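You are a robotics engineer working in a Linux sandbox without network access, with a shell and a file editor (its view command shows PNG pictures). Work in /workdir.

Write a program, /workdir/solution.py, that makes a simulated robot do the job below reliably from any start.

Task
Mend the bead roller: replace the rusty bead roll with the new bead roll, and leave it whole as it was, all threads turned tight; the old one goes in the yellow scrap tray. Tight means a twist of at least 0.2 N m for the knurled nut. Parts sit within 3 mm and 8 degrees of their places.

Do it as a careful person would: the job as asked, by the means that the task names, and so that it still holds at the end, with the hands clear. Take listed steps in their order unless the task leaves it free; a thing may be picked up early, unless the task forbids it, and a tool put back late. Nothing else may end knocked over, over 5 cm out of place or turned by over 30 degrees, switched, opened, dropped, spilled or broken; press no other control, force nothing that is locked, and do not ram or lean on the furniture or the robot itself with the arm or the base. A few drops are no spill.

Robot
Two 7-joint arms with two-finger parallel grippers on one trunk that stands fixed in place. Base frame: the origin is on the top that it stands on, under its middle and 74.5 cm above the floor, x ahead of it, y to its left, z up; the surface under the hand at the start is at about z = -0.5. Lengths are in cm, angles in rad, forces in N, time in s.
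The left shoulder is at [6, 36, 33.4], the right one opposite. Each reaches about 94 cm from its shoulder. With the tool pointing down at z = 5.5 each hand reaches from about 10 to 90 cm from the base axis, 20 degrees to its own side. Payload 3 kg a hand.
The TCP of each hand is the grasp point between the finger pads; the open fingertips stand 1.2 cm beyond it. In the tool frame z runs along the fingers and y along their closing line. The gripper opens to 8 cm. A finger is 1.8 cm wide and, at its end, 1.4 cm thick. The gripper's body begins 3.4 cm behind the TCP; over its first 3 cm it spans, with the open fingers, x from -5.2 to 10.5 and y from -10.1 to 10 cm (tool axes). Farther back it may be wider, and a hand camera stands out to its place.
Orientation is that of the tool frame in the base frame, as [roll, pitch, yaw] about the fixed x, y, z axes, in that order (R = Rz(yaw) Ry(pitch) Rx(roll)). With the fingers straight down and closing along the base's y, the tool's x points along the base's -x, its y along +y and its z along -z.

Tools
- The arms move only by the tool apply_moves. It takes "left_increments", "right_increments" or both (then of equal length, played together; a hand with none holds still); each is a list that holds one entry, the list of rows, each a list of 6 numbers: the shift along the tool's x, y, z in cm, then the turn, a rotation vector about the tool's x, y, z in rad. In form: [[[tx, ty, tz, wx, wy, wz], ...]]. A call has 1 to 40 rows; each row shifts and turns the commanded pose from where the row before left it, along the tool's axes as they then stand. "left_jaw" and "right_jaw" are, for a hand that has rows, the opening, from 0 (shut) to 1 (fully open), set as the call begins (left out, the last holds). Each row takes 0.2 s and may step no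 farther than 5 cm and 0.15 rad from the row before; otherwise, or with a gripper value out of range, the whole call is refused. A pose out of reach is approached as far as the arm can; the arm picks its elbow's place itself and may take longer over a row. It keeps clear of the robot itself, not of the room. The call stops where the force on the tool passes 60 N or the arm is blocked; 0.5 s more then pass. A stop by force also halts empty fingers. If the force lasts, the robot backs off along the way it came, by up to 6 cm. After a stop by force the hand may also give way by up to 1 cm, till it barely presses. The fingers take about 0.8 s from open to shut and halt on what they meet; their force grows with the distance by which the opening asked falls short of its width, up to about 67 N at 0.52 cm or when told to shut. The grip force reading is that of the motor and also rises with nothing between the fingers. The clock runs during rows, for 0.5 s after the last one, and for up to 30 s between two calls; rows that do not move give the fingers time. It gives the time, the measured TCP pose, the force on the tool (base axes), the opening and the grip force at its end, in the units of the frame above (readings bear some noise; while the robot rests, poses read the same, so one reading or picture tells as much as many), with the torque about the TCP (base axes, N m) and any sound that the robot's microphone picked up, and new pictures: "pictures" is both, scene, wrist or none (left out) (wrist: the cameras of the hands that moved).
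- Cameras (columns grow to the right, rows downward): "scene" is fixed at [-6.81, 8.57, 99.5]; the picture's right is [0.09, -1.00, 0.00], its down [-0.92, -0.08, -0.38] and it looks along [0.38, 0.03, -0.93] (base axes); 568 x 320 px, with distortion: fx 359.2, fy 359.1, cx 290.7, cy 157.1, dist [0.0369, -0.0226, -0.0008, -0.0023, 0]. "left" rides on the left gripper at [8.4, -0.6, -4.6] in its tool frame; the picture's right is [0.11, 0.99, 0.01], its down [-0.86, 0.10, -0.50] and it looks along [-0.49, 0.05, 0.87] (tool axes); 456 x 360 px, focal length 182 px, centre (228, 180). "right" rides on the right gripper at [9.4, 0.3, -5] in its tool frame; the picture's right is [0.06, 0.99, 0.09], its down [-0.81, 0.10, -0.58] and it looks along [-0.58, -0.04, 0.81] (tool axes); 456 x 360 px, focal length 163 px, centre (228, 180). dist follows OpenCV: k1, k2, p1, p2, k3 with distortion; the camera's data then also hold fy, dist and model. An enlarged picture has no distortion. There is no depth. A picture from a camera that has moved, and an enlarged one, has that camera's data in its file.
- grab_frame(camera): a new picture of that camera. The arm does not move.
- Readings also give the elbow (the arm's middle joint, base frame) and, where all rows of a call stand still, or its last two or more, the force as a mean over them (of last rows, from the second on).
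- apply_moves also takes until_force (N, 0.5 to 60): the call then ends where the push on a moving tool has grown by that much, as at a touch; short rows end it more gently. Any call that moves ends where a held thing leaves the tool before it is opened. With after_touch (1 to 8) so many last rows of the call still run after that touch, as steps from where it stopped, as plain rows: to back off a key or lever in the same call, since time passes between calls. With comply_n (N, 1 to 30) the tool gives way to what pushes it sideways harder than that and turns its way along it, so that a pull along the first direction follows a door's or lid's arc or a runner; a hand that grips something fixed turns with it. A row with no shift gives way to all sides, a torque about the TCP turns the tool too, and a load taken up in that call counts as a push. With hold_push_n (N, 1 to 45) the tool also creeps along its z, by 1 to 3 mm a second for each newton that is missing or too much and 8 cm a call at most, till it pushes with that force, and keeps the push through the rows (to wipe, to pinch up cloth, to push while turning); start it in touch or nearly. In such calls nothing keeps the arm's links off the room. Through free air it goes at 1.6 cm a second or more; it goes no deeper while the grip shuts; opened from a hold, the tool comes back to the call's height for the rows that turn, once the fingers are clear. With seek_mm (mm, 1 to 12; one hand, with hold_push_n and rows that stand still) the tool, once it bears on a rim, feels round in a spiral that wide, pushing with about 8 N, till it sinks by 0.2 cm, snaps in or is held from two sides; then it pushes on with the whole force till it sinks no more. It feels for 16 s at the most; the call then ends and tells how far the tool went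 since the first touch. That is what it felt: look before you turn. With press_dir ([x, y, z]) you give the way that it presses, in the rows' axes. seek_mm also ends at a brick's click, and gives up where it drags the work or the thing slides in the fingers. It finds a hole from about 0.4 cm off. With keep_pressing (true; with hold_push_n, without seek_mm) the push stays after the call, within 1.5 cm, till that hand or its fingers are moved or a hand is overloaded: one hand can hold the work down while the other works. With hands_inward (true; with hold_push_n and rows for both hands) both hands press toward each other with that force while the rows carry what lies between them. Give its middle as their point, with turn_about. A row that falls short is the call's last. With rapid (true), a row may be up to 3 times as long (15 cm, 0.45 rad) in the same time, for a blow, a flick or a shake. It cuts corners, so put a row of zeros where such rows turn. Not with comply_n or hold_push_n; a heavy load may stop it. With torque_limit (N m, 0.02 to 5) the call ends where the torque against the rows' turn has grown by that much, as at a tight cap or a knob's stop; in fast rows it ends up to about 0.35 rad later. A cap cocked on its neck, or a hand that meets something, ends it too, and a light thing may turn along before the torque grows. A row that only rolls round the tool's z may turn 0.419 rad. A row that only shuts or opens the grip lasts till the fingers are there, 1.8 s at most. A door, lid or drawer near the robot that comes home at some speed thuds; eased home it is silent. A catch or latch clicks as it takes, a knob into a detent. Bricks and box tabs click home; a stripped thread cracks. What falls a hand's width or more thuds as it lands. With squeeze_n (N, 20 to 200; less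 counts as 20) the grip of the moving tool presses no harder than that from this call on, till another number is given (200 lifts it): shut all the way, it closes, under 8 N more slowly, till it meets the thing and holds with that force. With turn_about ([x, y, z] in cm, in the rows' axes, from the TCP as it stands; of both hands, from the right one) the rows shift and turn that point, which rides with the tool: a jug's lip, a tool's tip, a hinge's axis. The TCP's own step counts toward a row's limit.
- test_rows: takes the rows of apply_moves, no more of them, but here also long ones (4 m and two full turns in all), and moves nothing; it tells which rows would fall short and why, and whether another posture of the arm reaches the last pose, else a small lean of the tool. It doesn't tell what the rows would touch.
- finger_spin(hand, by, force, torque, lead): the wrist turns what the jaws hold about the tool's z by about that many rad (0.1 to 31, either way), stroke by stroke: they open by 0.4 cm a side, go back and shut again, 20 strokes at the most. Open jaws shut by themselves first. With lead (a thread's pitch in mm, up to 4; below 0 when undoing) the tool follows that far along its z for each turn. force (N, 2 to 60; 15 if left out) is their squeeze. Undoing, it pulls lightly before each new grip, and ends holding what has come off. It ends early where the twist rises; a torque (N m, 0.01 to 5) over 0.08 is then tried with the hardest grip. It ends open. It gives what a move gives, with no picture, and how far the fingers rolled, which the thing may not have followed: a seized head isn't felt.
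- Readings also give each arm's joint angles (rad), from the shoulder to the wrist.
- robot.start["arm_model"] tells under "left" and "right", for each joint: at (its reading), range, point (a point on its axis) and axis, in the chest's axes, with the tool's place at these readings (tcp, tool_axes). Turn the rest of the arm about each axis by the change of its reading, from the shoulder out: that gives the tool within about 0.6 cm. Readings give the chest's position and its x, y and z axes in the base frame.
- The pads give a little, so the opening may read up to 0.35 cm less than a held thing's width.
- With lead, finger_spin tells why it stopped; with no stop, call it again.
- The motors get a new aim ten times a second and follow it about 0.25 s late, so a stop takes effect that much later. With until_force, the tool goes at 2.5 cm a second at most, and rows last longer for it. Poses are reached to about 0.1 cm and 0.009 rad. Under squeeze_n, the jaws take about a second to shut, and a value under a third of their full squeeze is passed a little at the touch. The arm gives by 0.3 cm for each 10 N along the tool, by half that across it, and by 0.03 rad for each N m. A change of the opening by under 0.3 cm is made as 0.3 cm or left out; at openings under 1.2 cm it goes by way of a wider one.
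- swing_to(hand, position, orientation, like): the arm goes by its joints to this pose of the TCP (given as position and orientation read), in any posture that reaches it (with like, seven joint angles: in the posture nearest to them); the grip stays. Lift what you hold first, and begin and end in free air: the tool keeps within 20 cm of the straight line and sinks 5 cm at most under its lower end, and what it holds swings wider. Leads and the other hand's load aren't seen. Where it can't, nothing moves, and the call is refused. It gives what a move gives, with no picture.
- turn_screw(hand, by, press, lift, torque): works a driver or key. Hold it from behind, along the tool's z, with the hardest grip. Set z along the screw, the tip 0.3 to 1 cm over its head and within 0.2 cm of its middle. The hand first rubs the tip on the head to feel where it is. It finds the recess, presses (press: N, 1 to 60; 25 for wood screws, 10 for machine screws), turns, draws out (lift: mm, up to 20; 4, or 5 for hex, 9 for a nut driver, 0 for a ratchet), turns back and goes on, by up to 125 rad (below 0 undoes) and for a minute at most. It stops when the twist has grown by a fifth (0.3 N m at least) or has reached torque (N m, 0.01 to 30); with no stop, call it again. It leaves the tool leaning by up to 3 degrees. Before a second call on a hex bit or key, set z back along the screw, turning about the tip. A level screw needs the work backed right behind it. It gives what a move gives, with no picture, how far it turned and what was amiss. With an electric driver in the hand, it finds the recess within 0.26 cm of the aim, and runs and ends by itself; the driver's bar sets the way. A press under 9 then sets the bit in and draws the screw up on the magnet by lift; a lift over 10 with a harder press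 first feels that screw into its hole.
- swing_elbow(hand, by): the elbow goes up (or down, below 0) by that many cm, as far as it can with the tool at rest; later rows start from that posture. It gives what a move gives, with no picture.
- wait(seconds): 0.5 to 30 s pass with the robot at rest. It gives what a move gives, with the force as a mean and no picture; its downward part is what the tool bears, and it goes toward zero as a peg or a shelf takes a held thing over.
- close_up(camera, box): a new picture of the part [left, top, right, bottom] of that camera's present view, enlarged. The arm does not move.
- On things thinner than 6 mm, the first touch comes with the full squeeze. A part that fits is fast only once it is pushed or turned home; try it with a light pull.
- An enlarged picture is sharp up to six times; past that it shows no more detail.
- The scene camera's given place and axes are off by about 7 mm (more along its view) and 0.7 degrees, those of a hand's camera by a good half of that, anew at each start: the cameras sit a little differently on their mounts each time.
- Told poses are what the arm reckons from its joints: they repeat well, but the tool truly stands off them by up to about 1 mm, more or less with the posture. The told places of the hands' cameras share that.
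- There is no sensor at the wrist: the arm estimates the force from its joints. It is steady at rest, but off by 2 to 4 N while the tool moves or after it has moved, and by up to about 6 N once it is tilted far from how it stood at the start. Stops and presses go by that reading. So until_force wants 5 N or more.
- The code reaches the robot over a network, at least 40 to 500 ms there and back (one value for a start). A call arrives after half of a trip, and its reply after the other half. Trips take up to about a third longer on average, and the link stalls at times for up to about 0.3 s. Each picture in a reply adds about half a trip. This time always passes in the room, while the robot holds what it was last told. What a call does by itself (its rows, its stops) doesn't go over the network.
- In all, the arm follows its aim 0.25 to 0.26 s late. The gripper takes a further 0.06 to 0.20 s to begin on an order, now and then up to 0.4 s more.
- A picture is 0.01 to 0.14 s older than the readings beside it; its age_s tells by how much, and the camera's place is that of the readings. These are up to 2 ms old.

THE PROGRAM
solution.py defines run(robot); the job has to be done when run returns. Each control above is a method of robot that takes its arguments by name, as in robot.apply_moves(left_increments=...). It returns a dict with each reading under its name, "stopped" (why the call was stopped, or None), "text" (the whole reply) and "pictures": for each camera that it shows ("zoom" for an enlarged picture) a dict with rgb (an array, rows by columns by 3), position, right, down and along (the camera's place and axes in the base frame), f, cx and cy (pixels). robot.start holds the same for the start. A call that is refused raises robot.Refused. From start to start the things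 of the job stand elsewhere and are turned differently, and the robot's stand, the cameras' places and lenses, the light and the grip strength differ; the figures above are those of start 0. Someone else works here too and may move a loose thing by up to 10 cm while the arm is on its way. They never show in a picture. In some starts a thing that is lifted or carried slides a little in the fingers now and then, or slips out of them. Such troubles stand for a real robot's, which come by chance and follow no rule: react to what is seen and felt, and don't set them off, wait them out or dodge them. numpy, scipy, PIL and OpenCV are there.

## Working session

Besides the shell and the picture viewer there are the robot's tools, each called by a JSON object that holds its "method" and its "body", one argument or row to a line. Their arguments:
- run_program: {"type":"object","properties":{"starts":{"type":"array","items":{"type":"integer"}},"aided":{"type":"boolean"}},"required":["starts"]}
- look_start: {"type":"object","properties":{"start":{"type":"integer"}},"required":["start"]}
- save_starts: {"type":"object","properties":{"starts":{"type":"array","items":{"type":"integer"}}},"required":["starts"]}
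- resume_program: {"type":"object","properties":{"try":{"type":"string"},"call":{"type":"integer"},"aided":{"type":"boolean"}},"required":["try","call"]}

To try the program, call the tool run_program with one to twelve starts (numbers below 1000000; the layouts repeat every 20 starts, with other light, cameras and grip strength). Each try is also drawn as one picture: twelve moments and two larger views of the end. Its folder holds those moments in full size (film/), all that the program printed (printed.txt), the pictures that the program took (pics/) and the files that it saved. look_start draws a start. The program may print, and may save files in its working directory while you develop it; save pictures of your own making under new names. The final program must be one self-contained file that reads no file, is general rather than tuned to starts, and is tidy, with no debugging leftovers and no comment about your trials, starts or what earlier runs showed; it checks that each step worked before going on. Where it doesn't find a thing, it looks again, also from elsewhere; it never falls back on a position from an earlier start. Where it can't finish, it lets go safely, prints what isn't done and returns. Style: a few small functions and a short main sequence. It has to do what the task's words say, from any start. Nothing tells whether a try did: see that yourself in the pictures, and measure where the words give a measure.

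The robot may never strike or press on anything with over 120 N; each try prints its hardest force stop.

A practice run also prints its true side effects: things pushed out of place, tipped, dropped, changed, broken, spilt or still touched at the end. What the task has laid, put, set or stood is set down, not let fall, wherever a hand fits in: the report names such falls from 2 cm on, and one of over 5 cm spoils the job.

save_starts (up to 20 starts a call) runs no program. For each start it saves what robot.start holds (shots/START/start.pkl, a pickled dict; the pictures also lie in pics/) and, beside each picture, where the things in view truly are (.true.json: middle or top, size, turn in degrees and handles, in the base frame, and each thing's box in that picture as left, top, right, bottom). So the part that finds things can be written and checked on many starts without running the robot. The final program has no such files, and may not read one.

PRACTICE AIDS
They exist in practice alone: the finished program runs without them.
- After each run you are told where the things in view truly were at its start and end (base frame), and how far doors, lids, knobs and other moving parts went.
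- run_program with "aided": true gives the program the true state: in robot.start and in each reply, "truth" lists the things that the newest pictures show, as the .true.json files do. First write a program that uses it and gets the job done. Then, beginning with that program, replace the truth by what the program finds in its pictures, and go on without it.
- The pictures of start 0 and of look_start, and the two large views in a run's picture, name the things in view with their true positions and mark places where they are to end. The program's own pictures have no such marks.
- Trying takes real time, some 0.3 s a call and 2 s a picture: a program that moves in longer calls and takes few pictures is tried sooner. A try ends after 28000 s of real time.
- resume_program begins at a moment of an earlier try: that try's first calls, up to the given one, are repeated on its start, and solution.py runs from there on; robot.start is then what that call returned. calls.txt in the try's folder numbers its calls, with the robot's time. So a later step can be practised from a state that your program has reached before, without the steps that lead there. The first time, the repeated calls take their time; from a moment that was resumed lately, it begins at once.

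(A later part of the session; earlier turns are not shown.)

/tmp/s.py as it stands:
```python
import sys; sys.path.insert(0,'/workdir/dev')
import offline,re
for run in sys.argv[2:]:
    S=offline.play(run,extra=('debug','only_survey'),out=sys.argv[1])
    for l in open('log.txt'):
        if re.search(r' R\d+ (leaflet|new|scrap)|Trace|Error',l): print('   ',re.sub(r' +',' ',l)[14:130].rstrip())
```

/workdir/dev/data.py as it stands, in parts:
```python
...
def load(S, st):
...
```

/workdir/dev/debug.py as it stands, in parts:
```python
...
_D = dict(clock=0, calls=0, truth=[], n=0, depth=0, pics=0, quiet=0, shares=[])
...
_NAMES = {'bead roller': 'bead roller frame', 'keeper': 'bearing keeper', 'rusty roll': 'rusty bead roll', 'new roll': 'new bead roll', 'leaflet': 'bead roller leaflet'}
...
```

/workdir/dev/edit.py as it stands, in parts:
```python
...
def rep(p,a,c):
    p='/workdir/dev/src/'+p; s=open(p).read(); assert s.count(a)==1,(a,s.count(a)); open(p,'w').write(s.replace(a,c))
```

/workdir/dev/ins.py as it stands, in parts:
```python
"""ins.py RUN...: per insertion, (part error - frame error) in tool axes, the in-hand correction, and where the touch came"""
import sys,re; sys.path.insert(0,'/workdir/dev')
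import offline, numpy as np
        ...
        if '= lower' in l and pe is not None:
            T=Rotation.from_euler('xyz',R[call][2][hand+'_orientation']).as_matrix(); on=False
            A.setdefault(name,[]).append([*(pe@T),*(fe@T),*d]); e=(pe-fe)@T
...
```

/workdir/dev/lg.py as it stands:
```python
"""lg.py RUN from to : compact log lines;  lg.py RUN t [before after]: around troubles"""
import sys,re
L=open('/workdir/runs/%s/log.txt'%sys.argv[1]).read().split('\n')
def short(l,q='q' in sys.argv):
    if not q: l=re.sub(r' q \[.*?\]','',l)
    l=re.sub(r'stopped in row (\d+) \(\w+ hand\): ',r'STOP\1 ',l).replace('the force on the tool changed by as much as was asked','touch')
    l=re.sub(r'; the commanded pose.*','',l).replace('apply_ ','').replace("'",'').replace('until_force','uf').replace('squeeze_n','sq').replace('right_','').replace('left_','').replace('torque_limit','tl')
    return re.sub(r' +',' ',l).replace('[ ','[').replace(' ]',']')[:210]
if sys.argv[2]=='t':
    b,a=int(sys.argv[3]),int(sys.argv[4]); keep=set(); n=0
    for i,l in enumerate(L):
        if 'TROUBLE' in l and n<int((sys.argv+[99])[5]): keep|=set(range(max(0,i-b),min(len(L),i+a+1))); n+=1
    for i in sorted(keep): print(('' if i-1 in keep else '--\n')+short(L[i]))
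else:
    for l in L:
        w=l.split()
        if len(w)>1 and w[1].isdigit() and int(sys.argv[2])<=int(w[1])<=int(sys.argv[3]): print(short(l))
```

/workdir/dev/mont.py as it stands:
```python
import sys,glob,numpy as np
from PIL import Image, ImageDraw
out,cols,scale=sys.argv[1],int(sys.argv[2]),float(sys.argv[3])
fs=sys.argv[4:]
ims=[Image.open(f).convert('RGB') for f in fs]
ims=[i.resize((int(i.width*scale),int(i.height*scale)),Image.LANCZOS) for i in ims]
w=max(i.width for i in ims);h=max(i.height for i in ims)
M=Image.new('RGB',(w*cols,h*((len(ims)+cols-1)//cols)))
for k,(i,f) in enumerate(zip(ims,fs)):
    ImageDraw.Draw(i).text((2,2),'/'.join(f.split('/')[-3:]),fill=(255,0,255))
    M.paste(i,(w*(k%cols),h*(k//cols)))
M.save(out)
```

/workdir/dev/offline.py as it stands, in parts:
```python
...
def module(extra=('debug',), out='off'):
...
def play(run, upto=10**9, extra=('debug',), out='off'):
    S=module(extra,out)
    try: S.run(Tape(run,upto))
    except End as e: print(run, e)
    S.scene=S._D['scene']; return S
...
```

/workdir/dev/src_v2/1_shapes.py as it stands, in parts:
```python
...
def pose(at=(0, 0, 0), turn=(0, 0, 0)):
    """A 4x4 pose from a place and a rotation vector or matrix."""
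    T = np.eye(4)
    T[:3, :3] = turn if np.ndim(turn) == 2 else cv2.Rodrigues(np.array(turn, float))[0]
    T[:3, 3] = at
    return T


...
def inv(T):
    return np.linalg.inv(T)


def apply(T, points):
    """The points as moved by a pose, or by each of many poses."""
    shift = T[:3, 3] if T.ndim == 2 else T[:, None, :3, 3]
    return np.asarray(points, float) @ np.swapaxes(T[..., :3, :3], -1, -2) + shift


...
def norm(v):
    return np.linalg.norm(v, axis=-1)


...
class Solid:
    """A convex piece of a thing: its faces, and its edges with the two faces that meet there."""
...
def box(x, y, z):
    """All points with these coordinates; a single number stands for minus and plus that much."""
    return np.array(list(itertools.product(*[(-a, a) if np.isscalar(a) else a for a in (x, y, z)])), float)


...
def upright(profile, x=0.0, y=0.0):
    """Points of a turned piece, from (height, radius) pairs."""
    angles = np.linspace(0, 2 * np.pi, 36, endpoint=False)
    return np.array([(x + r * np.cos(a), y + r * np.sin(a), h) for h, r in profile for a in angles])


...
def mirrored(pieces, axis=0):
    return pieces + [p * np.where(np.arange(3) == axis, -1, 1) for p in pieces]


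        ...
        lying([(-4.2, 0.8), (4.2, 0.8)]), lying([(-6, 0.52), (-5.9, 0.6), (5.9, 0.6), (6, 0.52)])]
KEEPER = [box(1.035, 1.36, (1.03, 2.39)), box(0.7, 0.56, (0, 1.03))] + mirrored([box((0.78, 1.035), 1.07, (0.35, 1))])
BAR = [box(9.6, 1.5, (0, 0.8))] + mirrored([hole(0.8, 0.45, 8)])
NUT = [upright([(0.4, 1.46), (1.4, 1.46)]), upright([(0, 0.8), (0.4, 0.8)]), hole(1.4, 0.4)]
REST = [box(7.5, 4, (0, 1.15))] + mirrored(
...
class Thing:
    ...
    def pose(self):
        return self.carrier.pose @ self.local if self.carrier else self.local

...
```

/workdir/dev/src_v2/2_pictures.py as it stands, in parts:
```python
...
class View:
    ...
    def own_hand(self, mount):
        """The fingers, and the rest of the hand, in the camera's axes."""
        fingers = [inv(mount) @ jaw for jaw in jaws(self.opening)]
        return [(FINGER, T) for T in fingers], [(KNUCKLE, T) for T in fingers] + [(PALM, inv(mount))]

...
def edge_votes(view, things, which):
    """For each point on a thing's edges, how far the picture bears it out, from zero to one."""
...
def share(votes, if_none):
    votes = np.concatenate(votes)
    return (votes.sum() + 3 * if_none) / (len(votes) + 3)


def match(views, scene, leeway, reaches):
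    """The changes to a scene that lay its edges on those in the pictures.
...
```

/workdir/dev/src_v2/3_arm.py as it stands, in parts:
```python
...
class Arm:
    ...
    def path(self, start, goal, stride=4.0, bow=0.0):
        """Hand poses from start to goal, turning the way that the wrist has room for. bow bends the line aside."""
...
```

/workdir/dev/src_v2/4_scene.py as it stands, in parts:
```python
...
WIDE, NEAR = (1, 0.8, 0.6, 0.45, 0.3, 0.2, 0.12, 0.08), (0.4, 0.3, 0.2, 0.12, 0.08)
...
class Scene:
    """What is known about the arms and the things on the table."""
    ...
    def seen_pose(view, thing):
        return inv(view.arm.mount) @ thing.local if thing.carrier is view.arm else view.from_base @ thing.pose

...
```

```bash
cd /workdir && python3 - <<'EOF'
import sys; sys.path.insert(0,'/workdir/dev')
from edit import *
s=open('dev/ins.py').read()
s=s.replace("R[call][2][hand+'_orientation']","next(r[2][hand+'_orientation'] for r in R[call::-1] if hand+'_orientation' in r[2])")
open('dev/ins.py','w').write(s)
EOF
cat dev/edit.py; python3 dev/ins.py 024_start{4,7,8,9} 032_start{5,6,10,31,2}
```

```text
def sub(p,a,b,c):
    p='/workdir/dev/src/'+p; s=open(p).read(); i=s.index(a); j=s.index(b,i) if b else len(s); open(p,'w').write(s[:i]+c+s[j:])
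def rep(p,a,c):
    p='/workdir/dev/src/'+p; s=open(p).read(); assert s.count(a)==1,(a,s.count(a)); open(p,'w').write(s.replace(a,c))
024 4 nel p-2 f+4 y+3 d+0,-2>0.0 | ker p+6 f-2 y+6 d+8,-9>0.1 | ker p+16 f-0 y+5 d+6,-5>0.1 | brr p+0 f+3 y-4 d+7,-1>-0.0 | knr p-9 f-3 y-2 d-7,+5>0.1 | knr p+5 f-1 y+1 d-5,+7>0.2
024 7 nel p+7 f+10 y-3 d-6,+7>0.0 | ker p+10 f+1 y-4 d+16,-11>0.1 | ker p+1 f-6 y-5 d+13,+6>0.0 | brr p-4 f-6 y+1 d+6,-6>0.1 | knr p+5 f-3 y+2 d+1,+3>0.0 | knr p-1 f+1 y+3 d-19,+14>-0.0
024 8 nel p+2 f+8 y-5 d+3,+7>0.0 | ker p+6 f+4 y-0 d-1,+32>0.1 | ker p-6 f-7 y+7 d+1,-2>0.0 | brr p+2 f+7 y-3 d-5,-3>0.1 | knr p+13 f+7 y-5 d+2,+2>0.0 | knr p+14 f+2 y+0 d+7,+0>0.0
024 9 nel p-2 f-2 y-1 d+2,+0>0.1 | ker p+17 f+10 y-5 d+16,-13>0.0 | ker p+7 f+8 y+5 d-3,-1>0.0 | brr p+9 f+5 y-8 d+2,-6>0.1 | knr p+8 f-3 y-4 d+3,+2>0.1 | knr p+11 f-5 y-2 d+1,+3>0.1
032 5 ner p+4 f+4 y+8 d-7,+8>0.0 | ker p+7 f+4 y-5 d+11,-9>-0.0 | ker p+1 f+3 y-6 d+5,-4>0.0 | brr p+3 f-6 y+1 d+4,-4>0.1 | knr p+9 f-3 y-7 d+0,+7>0.0 | knr p+11 f+5 y-0 d-1,+1>0.0
032 6 ner p-8 f-10 y-1 d+6,-6>0.0 | ker p+3 f-8 y-4 d+21,-10>0.1 | ker p+0 f-12 y+1 d+12,-6>0.1 | brr p+4 f-12 y-3 d+9,-5>1.5 | brr p+0 f-11 y+1 d+12,-6>1.6 | brr p-3 f-12 y+1 d+5,-5>0.1 | knr p+20 f+2 y-3 d+6,+3>0.0 | knr p-2 f+4 y+10 d+2,-1>-0.1
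032 10 nel p+8 f-1 y+1 d+4,-1>0.0 | ker p+9 f+12 y-4 d-1,-1>0.0 | ker p+12 f+7 y-3 d+5,-6>0.1 | brr p+14 f+9 y-0 d+3,-7>0.1 | knr p-2 f-0 y+2 d-7,+10>-0.0 | knr p+7 f-3 y-8 d-7,+11>0.1 | knr p-8 f-5 y-10 d-11,+14>-0.1
032 31 nel p-5 f-1 y+10 d+0,-7>0.0 | ker p+15 f-0 y-0 d+11,-9>0.1 | ker p+10 f+2 y-1 d+10,-8>0.1 | brr p+3 f-1 y-6 d+1,-2>0.0 | knr p-4 f-3 y-7 d-16,+11>0.0 | knr p+0 f-2 y-7 d-11,+13>0.0
032 2 nel p+2 f+0 y-6 d+6,-2>0.1 | ker p+19 f-0 y+7 d+8,-2>0.5 | ker p+23 f-0 y-1 d+14,-7>0.6 | ker p+12 f-3 y+3 d+5,-2>0.1 | ker p+9 f-2 y-0 d+11,-13>0.2 | brr p+1 f-1 y-6 d+5,-4>0.1 | knr p+11 f+6 y+4 d+8,-1>0.1 | knr p+9 f-2 y+1 d-1,+0>0.1
new roll 9 med [ 0.02  0.01 -0.01  0.    0.01  0.03  0.02  0.   -0.01] sd [0.05 0.03 0.06 0.06 0.04 0.05 0.04 0.01 0.05]
keeper 20 med [ 0.09 -0.01 -0.03 -0.    0.01  0.06  0.09  0.   -0.06] sd [0.07 0.04 0.07 0.06 0.03 0.05 0.06 0.01 0.09]
bridge bar 11 med [ 0.02  0.01  0.04 -0.01  0.02  0.04  0.05  0.   -0.05] sd [0.05 0.04 0.05 0.07 0.02 0.04 0.04 0.   0.02]
knurled nut 19 med [ 0.07 -0.02 -0.02 -0.02  0.01  0.03 -0.01  0.    0.03] sd [0.08 0.04 0.05 0.04 0.06 0.05 0.07 0.01 0.05]
```

```bash
cd /workdir && nproc && cp dev/src/1_shapes.py /tmp/1_shapes.bak && python3 - <<'EOF'
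import sys; sys.path.insert(0,'/workdir/dev')
from edit import *
rep('1_shapes.py','KEEPER = [box(1.035, 1.36, (1.03, 2.39)), box(0.7, 0.56, (0, 1.03))] + mirrored([box((0.78, 1.035), 1.07, (0.35, 1))])','KEEPER = [box(1.04, 1.375, (1.02, 2.39)), box(0.7, 0.565, (0, 1.02))] + mirrored([box((0.78, 1.04), 1.08, (0.35, 1))])')
rep('1_shapes.py','BAR = [box(9.6, 1.5, (0, 0.8))]','BAR = [box(9.6, 1.507, (0, 0.8))]')
rep('1_shapes.py','upright([(0.4, 1.46), (1.4, 1.46)])','upright([(0.4, 1.47), (1.4, 1.47)])')
EOF
for s in 5 6 10 31 2; do (python3 -c "
import sys; sys.path.insert(0,'dev')
import offline; offline.play('032_start$s',out='off_start$s')" | tail -1 &) ; done; sleep 100; python3 dev/ins.py off_start{5,6,10,31,2}
```

```text
2
032_start31 differs at call 358: grab_frame, was apply_moves
off 5 
off 6 ner p-8 f-9 y-1 d+2,-5>0.0
off 10 nel p+8 f-0 y+2 d-9,-4>0.0
off 31 nel p-4 f-1 y+11 d+0,-7>0.0 | ker p+12 f-0 y+1 d+14,-13>0.1 | ker p+8 f+2 y-1 d+14,-12>0.1 | brr p+3 f-1 y-6 d+1,-3>0.0 | knr p-11 f-3 y-6 d-17,+10>-0.0
off 2 
new roll 3 med [-0.04  0.01  0.05 -0.01 -0.   -0.01  0.    0.   -0.05] sd [0.07 0.01 0.06 0.04 0.04 0.08 0.05 0.   0.01]
keeper 2 med [ 0.1  -0.01 -0.    0.01 -0.01  0.15  0.14  0.   -0.12] sd [0.02 0.03 0.03 0.01 0.04 0.02 0.   0.   0.01]
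bridge bar 1 med [ 0.03 -0.05  0.12 -0.01  0.01  0.14  0.01  0.   -0.03] sd [0. 0. 0. 0. 0. 0. 0. 0. 0.]
knurled nut 1 med [-0.11 -0.03  0.11 -0.03  0.03  0.13 -0.17  0.    0.1 ] sd [0. 0. 0. 0. 0. 0. 0. 0. 0.]
```

```bash
cd /workdir && while pgrep -f "offline.play" >/dev/null && [ $((n+=1)) -lt 20 ]; do sleep 5; done; python3 dev/ins.py off_start{5,6,10,31,2}; python3 dev/ins.py 032_start{5,6,10,31,2} | tail -4
```

```text
off 5 ner p+5 f+4 y+8 d-7,-2>0.0 | ker p+6 f+4 y-7 d+12,-10>-0.0 | ker p+2 f+4 y-7 d+13,-10>0.0 | brr p+1 f-5 y+1 d+2,-4>0.0 | knr p+5 f-3 y-7 d-4,+9>0.0 | knr p+8 f+5 y-0 d-2,+2>0.0
off 6 ner p-8 f-9 y-1 d+2,-5>0.0
off 10 nel p+8 f-0 y+2 d-9,-4>0.0 | ker p+8 f+13 y-4 d+2,-3>0.0 | ker p+9 f+7 y-3 d+7,-8>0.1 | brr p+15 f+9 y-1 d+3,-8>0.1 | knr p-4 f+1 y+3 d-6,+8>-0.0 | knr p+5 f-2 y-9 d-9,+13>0.1 | knr p-9 f-4 y-10 d-10,+11>-0.1
off 31 nel p-4 f-1 y+11 d+0,-7>0.0 | ker p+12 f-0 y+1 d+14,-13>0.1 | ker p+8 f+2 y-1 d+14,-12>0.1 | brr p+3 f-1 y-6 d+1,-3>0.0 | knr p-11 f-3 y-6 d-17,+10>-0.0
off 2 nel p+1 f+1 y-7 d+3,-3>0.1 | ker p+15 f-0 y+7 d+12,-6>0.5 | ker p+20 f-0 y-0 d+17,-10>0.5 | ker p+10 f-1 y+5 d+7,-5>0.1 | ker p+6 f-2 y-1 d+9,-12>0.1 | brr p+1 f-1 y-6 d+5,-5>0.1 | knr p+8 f+6 y+3 d+8,-1>0.1 | knr p+6 f-2 y+1 d-2,+1>0.1
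new roll 5 med [ 0.01  0.01 -0.03 -0.    0.    0.02  0.    0.   -0.04] sd [0.06 0.03 0.05 0.04 0.05 0.06 0.05 0.01 0.02]
keeper 10 med [ 0.09 -0.03 -0.03  0.01 -0.03  0.06  0.12  0.   -0.1 ] sd [0.05 0.03 0.04 0.04 0.04 0.06 0.04 0.01 0.03]
bridge bar 4 med [ 0.02 -0.05  0.07 -0.01 -0.01  0.07  0.03  0.   -0.04] sd [0.06 0.04 0.04 0.05 0.02 0.06 0.01 0.   0.02]
knurled nut 8 med [ 0.05 -0.01  0.   -0.02  0.03  0.03 -0.05  0.    0.08] sd [0.07 0.03 0.05 0.03 0.04 0.05 0.07 0.01 0.05]
new roll 5 med [ 0.02  0.01 -0.02 -0.01  0.01  0.03  0.04  0.   -0.02] sd [0.06 0.03 0.05 0.05 0.05 0.06 0.05 0.01 0.05]
keeper 12 med [ 0.1  -0.02 -0.06 -0.   -0.    0.06  0.11  0.01 -0.07] sd [0.07 0.03 0.06 0.06 0.03 0.06 0.05 0.01 0.03]
bridge bar 7 med [ 0.03  0.01  0.   -0.06  0.01  0.04  0.05  0.   -0.05] sd [0.05 0.04 0.06 0.07 0.03 0.04 0.03 0.   0.01]
knurled nut 11 med [ 0.07 -0.03 -0.01 -0.02  0.03  0.03 -0.01  0.    0.07] sd [0.08 0.04 0.05 0.04 0.07 0.05 0.07 0.01 0.06]
```

```bash
cd /workdir && grep -A12 'guide_in right keeper' runs/off_start2/log.txt | grep ' m[0-9]' | cut -c1-170 | head -8; a=$(grep -A12 'guide_in right keeper' runs/off_start2/log.txt | grep -o 'm[0-9]* keeper' | head -2 | cut -d' ' -f1); b=$(grep -A12 'guide_in right keeper' runs/off_start31/log.txt | grep -o 'm[0-9]* keeper' | head -2 | cut -d' ' -f1); python3 dev/mont.py /tmp/m.png 2 1.3 $(for x in $a; do echo runs/off_start2/$x.jpg; done) $(for x in $b; do echo runs/off_start31/$x.jpg; done)
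```

```text
 433.8 236    m062 bead roller OK - sc [0.89 0.65] d [ 0.03  0.   -0.01] [0.0, 0.0, -0.004] ERR [ 0.06  0.02 -0.05] yaw -0 tilt 0/0 0.1s
 433.8 237    m063 keeper OK right sc [0.89 1.  ] d [ 0.07  0.01 -0.03] [0.0, 0.004, 0.0] ERR [-0.02 -0.08  0.  ] yaw 0 tilt 1/0 0.1s
 435.9 239    m064 bead roller OK - sc [0.86 0.61] d [-0.02 -0.   -0.02] [0.0, 0.0, -0.001] ERR [ 0.03  0.01 -0.06] yaw -0 tilt 0/0 0.1s
 435.9 240    m065 keeper OK right sc [0.93 1.  ] d [ 0.05 -0.   -0.03] [0.001, 0.001, 0.001] ERR [-0.   -0.15  0.07] yaw -0 tilt 1/0 0.1s
 437.4 242    m066 bead roller OK - sc [0.86 0.64] d [ 0.01 -0.01 -0.  ] [0.0, 0.0, 0.002] ERR [ 0.05  0.01 -0.07] yaw -0 tilt 0/0 0.1s
 461.8 263    m071 bead roller OK - sc [0.9  0.67] d [ 0.02  0.01 -0.  ] [0.0, 0.0, 0.0] ERR [ 0.07  0.02 -0.07] yaw -0 tilt 0/0 0.1s
 461.8 264    m072 keeper OK right sc [0.95 1.  ] d [ 0.14  0.01 -0.08] [-0.001, -0.001, -0.001] ERR [ 0.02 -0.08 -0.  ] yaw -0 tilt 1/0 0.1s
 463.8 266    m073 bead roller OK - sc [0.85 0.62] d [0.01 0.01 0.01] [0.0, 0.0, -0.002] ERR [ 0.08  0.03 -0.06] yaw -0 tilt 0/0 0.1s
```

View /tmp/m.png

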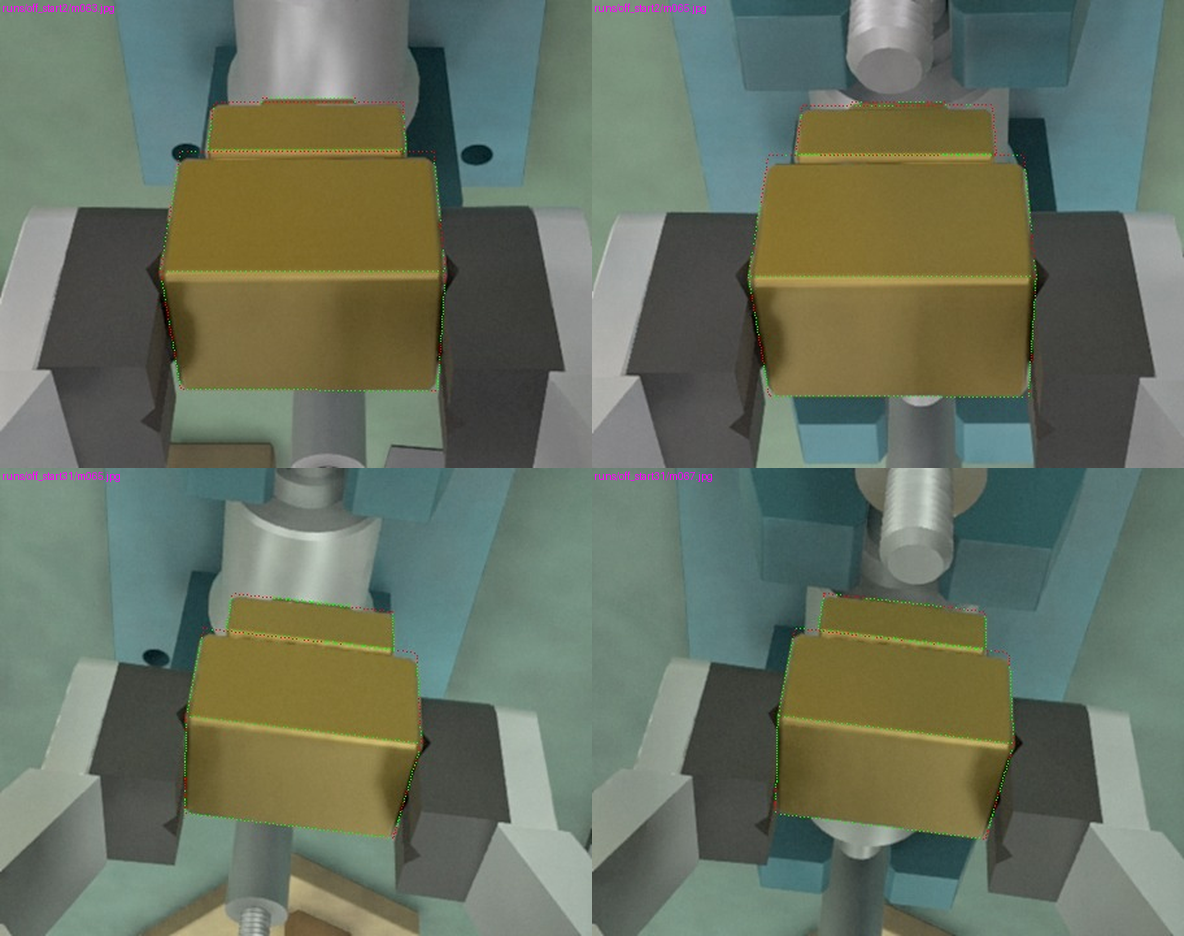

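```bash
cd /workdir && cp /tmp/1_shapes.bak dev/src/1_shapes.py && cat > dev/grab.py <<'EOF'

_M=[]
_measure2=Scene.measure
def _m2(self, views, thing, leeway, reaches=NEAR):
    if isinstance(thing,Part) and not _D['quiet'] and reaches is NEAR:
        v=views[0].zoom; c=apply(thing.pose,thing.middle)
        ts=[t for t in _D['truth'] if t['name']==_NAMES.get(thing.name,thing.name) and 'centre' in t]
        if ts:
            t=min(ts,key=lambda t:norm(c-t['centre']))
            _M.append(dict(name=thing.name,held=isinstance(thing.carrier,Arm),seated=thing.carrier is self.frame,rgb=v.rgb,f=v.f,centre=v.centre,T=self.seen_pose(v,thing),local=thing.local.copy(),mount=v.arm.mount,hand=v.hand,truth=apply(inv(v.hand),t['centre']),size=self.frame.span/20,leeway=leeway,around=[([s.points for s in so],T) for so,T in sum(v.own_hand(v.arm.mount),[])]))
            _pickle.dump(_M,open('meas.pkl','wb'))
    return _measure2(self,views,thing,leeway,reaches)
Scene.measure=_m2
EOF
printf '%s\n' 5 6 10 31 2 | xargs -P2 -I{} python3 -c "
import sys; sys.path.insert(0,'dev')
import offline; offline.play('032_start{}',extra=('debug','grab'),out='off_start{}')" | grep -v Trying
```

```text
The bead roller is mended.
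clock 802 calls 499 pics 204 real 129 cpu 96
The bead roller is mended.
clock 840 calls 547 pics 215 real 89 cpu 76
032_start6 differs at call 516: grab_frame, was apply_moves
The bead roller is mended.
clock 796 calls 511 pics 201 real 48 cpu 50
The bead roller is mended.
clock 835 calls 547 pics 215 real 48 cpu 52
```

```bash
cd /workdir && ls -la runs/off_start*/meas.pkl && diff dev/src/1_shapes.py dev/src_v2/1_shapes.py && cat > dev/tune.py <<'EOF'
"""tune part shapes on recorded in-hand / loose measurements (runs/off_start*/meas.pkl from dev/grab.py)"""
import sys,glob,pickle; sys.path.insert(0,'/workdir/dev')
import offline, numpy as np, cv2
S=offline.module(extra=('debug',)); globals().update({k:v for k,v in S.__dict__.items() if k[0]!='_'})
M=[m for f in sorted(glob.glob('/workdir/runs/off_start*/meas.pkl')) for m in pickle.load(open(f,'rb'))]
def view(m):
    if 'v' not in m:
        v=object.__new__(View); v.rgb=m['rgb']; v.f=m['f']; v.centre=m['centre']; v.size=np.array(v.rgb.shape[1::-1]); v.tone=np.sqrt(cv2.GaussianBlur(v.rgb.astype(np.float32),(0,0),0.7)+4)
        m['v']=v; m['ar']=[([Solid(p) for p in ps],T) for ps,T in m['around']]
    return m['v']
def test(name,pieces,tag=''):
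    out=[]
    for held in (1,0):
        E=[];sc=[]
        for m in M:
            if m['name']!=name or m['held']!=held or m['seated']: continue
            v=view(m); so=[Solid(p*m['size']) for p in pieces]; pivot=m['local'] if held else pose(); ax=m['T']@inv(pivot)
            seen=lambda c: ax@pose(c[:3],c[3:6])@pivot
            c=match([v],lambda c,v:([(so,seen(c))],m['ar']),m['leeway'],NEAR)
            mid={'keeper':1.2,'bridge bar':.4,'knurled nut':.7}.get(name,0)*m['size']
            e=apply(m['mount']@seen(c),(0,0,mid))-m['truth']
            if norm(e)<.6: E.append(e); sc.append(share([edge_votes(v,[(so,seen(c)),*m['ar']],0)],0))
        out.append('%s n%d mean %s sd %s sc %.2f'%('held' if held else 'loose',len(E),np.mean(E,0).round(3).tolist(),np.std(E,0).round(3).tolist(),np.mean(sc)))
    print(tag,' | '.join(out),flush=True)
EOF
cat > /tmp/t1.py <<'EOF'
exec(open('/workdir/dev/tune.py').read())
def K(x,y,z0,z1,tx,ty,t0,ly,l0,l1): return [box(x,y,(z0,z1)),box(tx,ty,(t0,z0))]+mirrored([box((0.78,x),ly,(l0,l1))])
for p in [(1.035,1.36,1.03,2.39,.7,.56,0,1.07,.35,1),(1.02,1.385,1.05,2.37,.68,.57,0.03,1.09,.39,.97),(1.02,1.395,1.07,2.37,.68,.58,0.03,1.095,.40,.99),(1.03,1.39,1.08,2.38,.68,.58,0.0,1.09,.40,1.0)]:
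    test('keeper',K(*p),p)
test('bridge bar',BAR); test('knurled nut',NUT)
EOF
python3 /tmp/t1.py
```

```text
-rw-r--r-- 1 agent agent 34562240 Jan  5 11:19 runs/off_start10/meas.pkl
-rw-r--r-- 1 agent agent 36537151 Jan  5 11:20 runs/off_start2/meas.pkl
-rw-r--r-- 1 agent agent 33081113 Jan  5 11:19 runs/off_start31/meas.pkl
-rw-r--r-- 1 agent agent 29624884 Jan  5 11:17 runs/off_start5/meas.pkl
-rw-r--r-- 1 agent agent 45423959 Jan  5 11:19 runs/off_start6/meas.pkl
(1.035, 1.36, 1.03, 2.39, 0.7, 0.56, 0, 1.07, 0.35, 1) held n42 mean [0.072, -0.014, -0.041] sd [0.064, 0.045, 0.062] sc 0.93 | loose n54 mean [-0.016, -0.038, -0.003] sd [0.079, 0.051, 0.058] sc 0.96
(1.02, 1.385, 1.05, 2.37, 0.68, 0.57, 0.03, 1.09, 0.39, 0.97) held n42 mean [0.122, -0.017, -0.083] sd [0.065, 0.042, 0.061] sc 0.88 | loose n54 mean [-0.002, -0.043, -0.02] sd [0.073, 0.053, 0.05] sc 0.90
(1.02, 1.395, 1.07, 2.37, 0.68, 0.58, 0.03, 1.095, 0.4, 0.99) held n42 mean [0.13, -0.016, -0.082] sd [0.069, 0.041, 0.064] sc 0.87 | loose n54 mean [-0.005, -0.043, -0.009] sd [0.081, 0.053, 0.055] sc 0.87
(1.03, 1.39, 1.08, 2.38, 0.68, 0.58, 0.0, 1.09, 0.4, 1.0) held n42 mean [0.099, -0.016, -0.058] sd [0.063, 0.042, 0.061] sc 0.89 | loose n54 mean [-0.003, -0.042, -0.005] sd [0.073, 0.052, 0.049] sc 0.90
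 held n23 mean [0.001, -0.002, 0.03] sd [0.052, 0.038, 0.058] sc 0.89 | loose n29 mean [-0.028, 0.011, 0.079] sd [0.072, 0.036, 0.017] sc 0.97
 held n31 mean [0.047, -0.004, -0.001] sd [0.076, 0.04, 0.054] sc 0.83 | loose n31 mean [0.072, 0.007, -0.035] sd [0.052, 0.048, 0.041] sc 0.83
```

```bash
cd /workdir && cat > /tmp/t1.py <<'EOF'
exec(open('/workdir/dev/tune.py').read())
def K(x,y,z0,z1,tx,ty,t0,ly,l0,l1): return [box(x,y,(z0,z1)),box(tx,ty,(t0,z0))]+mirrored([box((0.78,x),ly,(l0,l1))])
for p in [(1.05,1.38,1.03,2.40,.7,.56,0,1.08,.35,1),(1.05,1.39,1.08,2.41,.7,.57,0,1.09,.40,1.04),(1.06,1.38,1.08,2.41,.7,.57,0,1.08,.38,1.04),(1.05,1.38,1.05,2.42,.7,.57,0,1.08,.35,1.02)]:
    test('keeper',K(*p),p)
for r in (1.47,1.48): test('knurled nut',[upright([(0.4, r), (1.4, r)])]+NUT[1:],r)
EOF
python3 /tmp/t1.py
```

```text
(1.05, 1.38, 1.03, 2.4, 0.7, 0.56, 0, 1.08, 0.35, 1) held n42 mean [0.008, -0.016, 0.008] sd [0.059, 0.044, 0.06] sc 0.92 | loose n54 mean [-0.056, -0.04, 0.046] sd [0.075, 0.051, 0.061] sc 0.93
(1.05, 1.39, 1.08, 2.41, 0.7, 0.57, 0, 1.09, 0.4, 1.04) held n42 mean [0.006, -0.016, 0.019] sd [0.061, 0.043, 0.057] sc 0.90 | loose n54 mean [-0.046, -0.041, 0.053] sd [0.075, 0.051, 0.06] sc 0.91
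(1.06, 1.38, 1.08, 2.41, 0.7, 0.57, 0, 1.08, 0.38, 1.04) held n42 mean [-0.003, -0.016, 0.025] sd [0.058, 0.044, 0.058] sc 0.93 | loose n54 mean [-0.06, -0.039, 0.065] sd [0.075, 0.051, 0.061] sc 0.94
(1.05, 1.38, 1.05, 2.42, 0.7, 0.57, 0, 1.08, 0.35, 1.02) held n42 mean [-0.014, -0.016, 0.037] sd [0.064, 0.044, 0.06] sc 0.92 | loose n54 mean [-0.06, -0.039, 0.061] sd [0.078, 0.051, 0.066] sc 0.93
1.47 held n31 mean [0.028, -0.004, 0.011] sd [0.067, 0.039, 0.05] sc 0.83 | loose n31 mean [0.063, 0.006, -0.028] sd [0.053, 0.048, 0.04] sc 0.80
1.48 held n31 mean [0.0, -0.003, 0.027] sd [0.067, 0.039, 0.049] sc 0.82 | loose n31 mean [0.048, 0.006, -0.013] sd [0.049, 0.048, 0.04] sc 0.77
```

```bash
cd /workdir && for r in 032_start{5,6,10,31,2} 031_start{26,31,35,36}; do echo $r; grep -B1 -A2 '> twist_home' runs/$r/log.txt | grep -v twist_home | grep -o '\[[^]]*\] F \[[^]]*\]' | sed 's/  */ /g' | awk '{printf "%s | ", $0} END {print ""}' | cut -c1-330; done; python3 dev/lg.py 032_start2 30 34 | cut -c1-250
```

```text
032_start5
[25.71 4.02 10.91] F [ 0.6 0.5 -2. ] | [25.75 4.02 10.92] F [ -5.6 -12. 33.7] | [25.76 4.07 10.92] F [ -5.9 -11. 34.1] | [25.73 4.03 11.05] F [ 1.8 0.7 -1.1] | [25.77 4.05 11.15] F [ -4.9 -11.9 34.7] | [25.77 4.06 11.14] F [-3.3 -8.9 34.5] | [20.67 18.07 10.93] F [ 0.5 0.1 -1.1] | [20.63 18.12 10.94] F [ -1.8 -12.7 27.1] | [20.6
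032_start6
[35.03 -6.12 10.99] F [0.8 0.3 1.1] | [35.07 -6.12 10.87] F [-8.9 -9.9 37.2] | [35.08 -6.14 10.86] F [ -6. -10. 35.3] | [35.09 -6.12 11.22] F [-0.3 0.6 -0.4] | [35.11 -6.09 11.05] F [-4.7 -7. 31.9] | [35.13 -6.1 11. ] F [-4. -6.1 29.5] | [36.86 9.15 10.97] F [1.3 0.5 0.2] | [36.88 9.18 10.88] F [ -6.8 -10.5 29.6] | [36.89 9.19 1
032_start10
[28.46 4.85 10.99] F [ 0. -1.5 0.4] | [28.59 5.08 10.99] F [-2.7 -6.8 36.9] | [28.61 5.15 10.97] F [-1.7 -4.1 34. ] | [28.42 4.82 11.09] F [0. 0.3 0.7] | [28.6 5.12 11.13] F [-2.7 -5. 35.1] | [28.59 5.13 11.12] F [-0.5 -5.3 32.4] | [39.82 14.42 11. ] F [ 0.7 -0.3 0.2] | [39.89 14.72 11. ] F [-1.8 -3.6 25.7] | [39.92 14.77 11. ] 
032_start31
[25.96 5.82 10.95] F [ 0.9 -1.9 -0.6] | [26.1 6.08 10.93] F [-0.1 -5.8 31.2] | [26.1 6.08 10.92] F [-0.9 -3.2 32.1] | [25.98 5.8 11.1 ] F [-0.8 -0.5 0.2] | [26.1 6.05 11.08] F [-3.4 -5. 33.8] | [26.1 6.06 11.01] F [-2.5 -3.8 31. ] | [28.14 20.77 10.91] F [ 0.8 -1.5 -1.8] | [28.24 20.97 10.92] F [-0.7 -4.2 24.3] | [28.27 21.04 10
032_start2
[22.32 -6.54 11.3 ] F [ 0.4 0.7 -0.7] | [22.33 -6.54 11.3 ] F [ -5.4 -11.4 36.5] | [22.33 -6.53 11.29] F [ -5.6 -11.7 37.1] | [22.29 -6.52 11.57] F [ 0.7 -0.1 0.3] | [22.34 -6.52 11.56] F [ -6.6 -11.4 39.2] | [22.33 -6.53 11.56] F [ -6.1 -12.1 38.6] | [20.26 8.52 11.33] F [ 0.2 -0.4 -0.7] | [20.25 8.55 11.35] F [ -3.6 -12.1 30.4
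031_start26
[34.94 -6.2 10.87] F [-0.5 0.4 -0.9] | [35.25 -5.95 10.9 ] F [-3.9 -3.1 32.9] | [35.25 -5.95 10.88] F [-3.6 -3.2 33. ] | [39.86 8.42 10.91] F [-1.3 0.2 0.1] | [40.07 8.6 10.95] F [-4.2 -2.5 26.4] | [40.11 8.62 10.95] F [-2.7 -3.8 27.1] | 
031_start31
[25.83 5.78 11.04] F [ 1.5 -1.9 -0.2] | [26.02 6.03 11.03] F [-1.4 -7.2 35.1] | [26.02 6.05 11.02] F [-0.1 -6.3 35. ] | [25.84 5.79 10.98] F [0.2 0. 1.3] | [25.95 5.96 11. ] F [-2.8 -5. 31. ] | [26.02 6.03 10.99] F [-2.8 -4.5 30.7] | [30.72 20.29 10.89] F [ 1.9 -0.2 1.7] | [30.83 20.5 10.88] F [-1.1 -5. 28.1] | [30.88 20.54 10.8
031_start35
[41.28 17.87 11.16] F [2.1 0.8 0.9] | [41.35 17.94 11.07] F [-3.5 -6.9 26.3] | [41.36 17.92 11.06] F [-3. -9.2 24.7] | [41.32 17.93 11.46] F [ 1.6 0.1 -0.1] | [41.34 17.98 11.2 ] F [-2.2 -5.5 21.5] | [41.34 17.99 11.13] F [-2.7 -5.2 20.6] | [36.51 2.75 11.16] F [0.2 1.3 0.6] | [36.52 2.79 11. ] F [-5.3 -6.7 29.3] | [36.7 2.8 11.
031_start36
[29.14 14.84 10.53] F [ 1. 0.2 -1.4] | [29.13 14.88 10.4 ] F [ -2.9 -11.3 26.2] | [29.13 14.88 10.39] F [ -4.5 -12.8 27.1] | [29.06 14.88 10.89] F [ 1.3 -1.9 0.8] | [29.2 14.94 10.57] F [ -1.8 -10.4 23.7] | [29.22 14.92 10.53] F [ -2.1 -10. 24.1] | [14.04 16.07 10.54] F [-0.5 1.2 -0.8] | [14.1 16.26 10.39] F [-0.3 -5.7 24.2] | [
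 49.1 30 m010 knurled nut OK bead sc [0.86 1.] d [0.01 -0.01 0.03] [0.0, 0.0, -0.002] ERR [0.06 -0. -0.03] yaw 59 tilt 0/0 0.0s
 51.9 31 . r 8 {uf: 9} [22.41 -6.5 11.3] F [0.5 -1.1 0.9] Mz 0.09 w 3.95 
 54.2 32 . r 22 {sq: 200, jaw: 0.0} [22.38 -6.52 11.3] F [-1.4 -0.3 1.4] Mz 0.14 w 2.66 STOP8 the force on the tool passed its limit at 65 N (the readings are from after the stop)
 55.6 33 . r 3 {jaw: 0.5} [22.37 -6.53 11.27] F [0.2 -1.4 1.] Mz 0.02 w 3.98 
 55.6 34 m011 bead roller OK - sc [0.91 0.85] d [-0.02 -0.01 -0.01] [0.0, 0.0, -0.002] ERR [0.06 0.02 -0.08] yaw 0 tilt 0/0 0.1s
```

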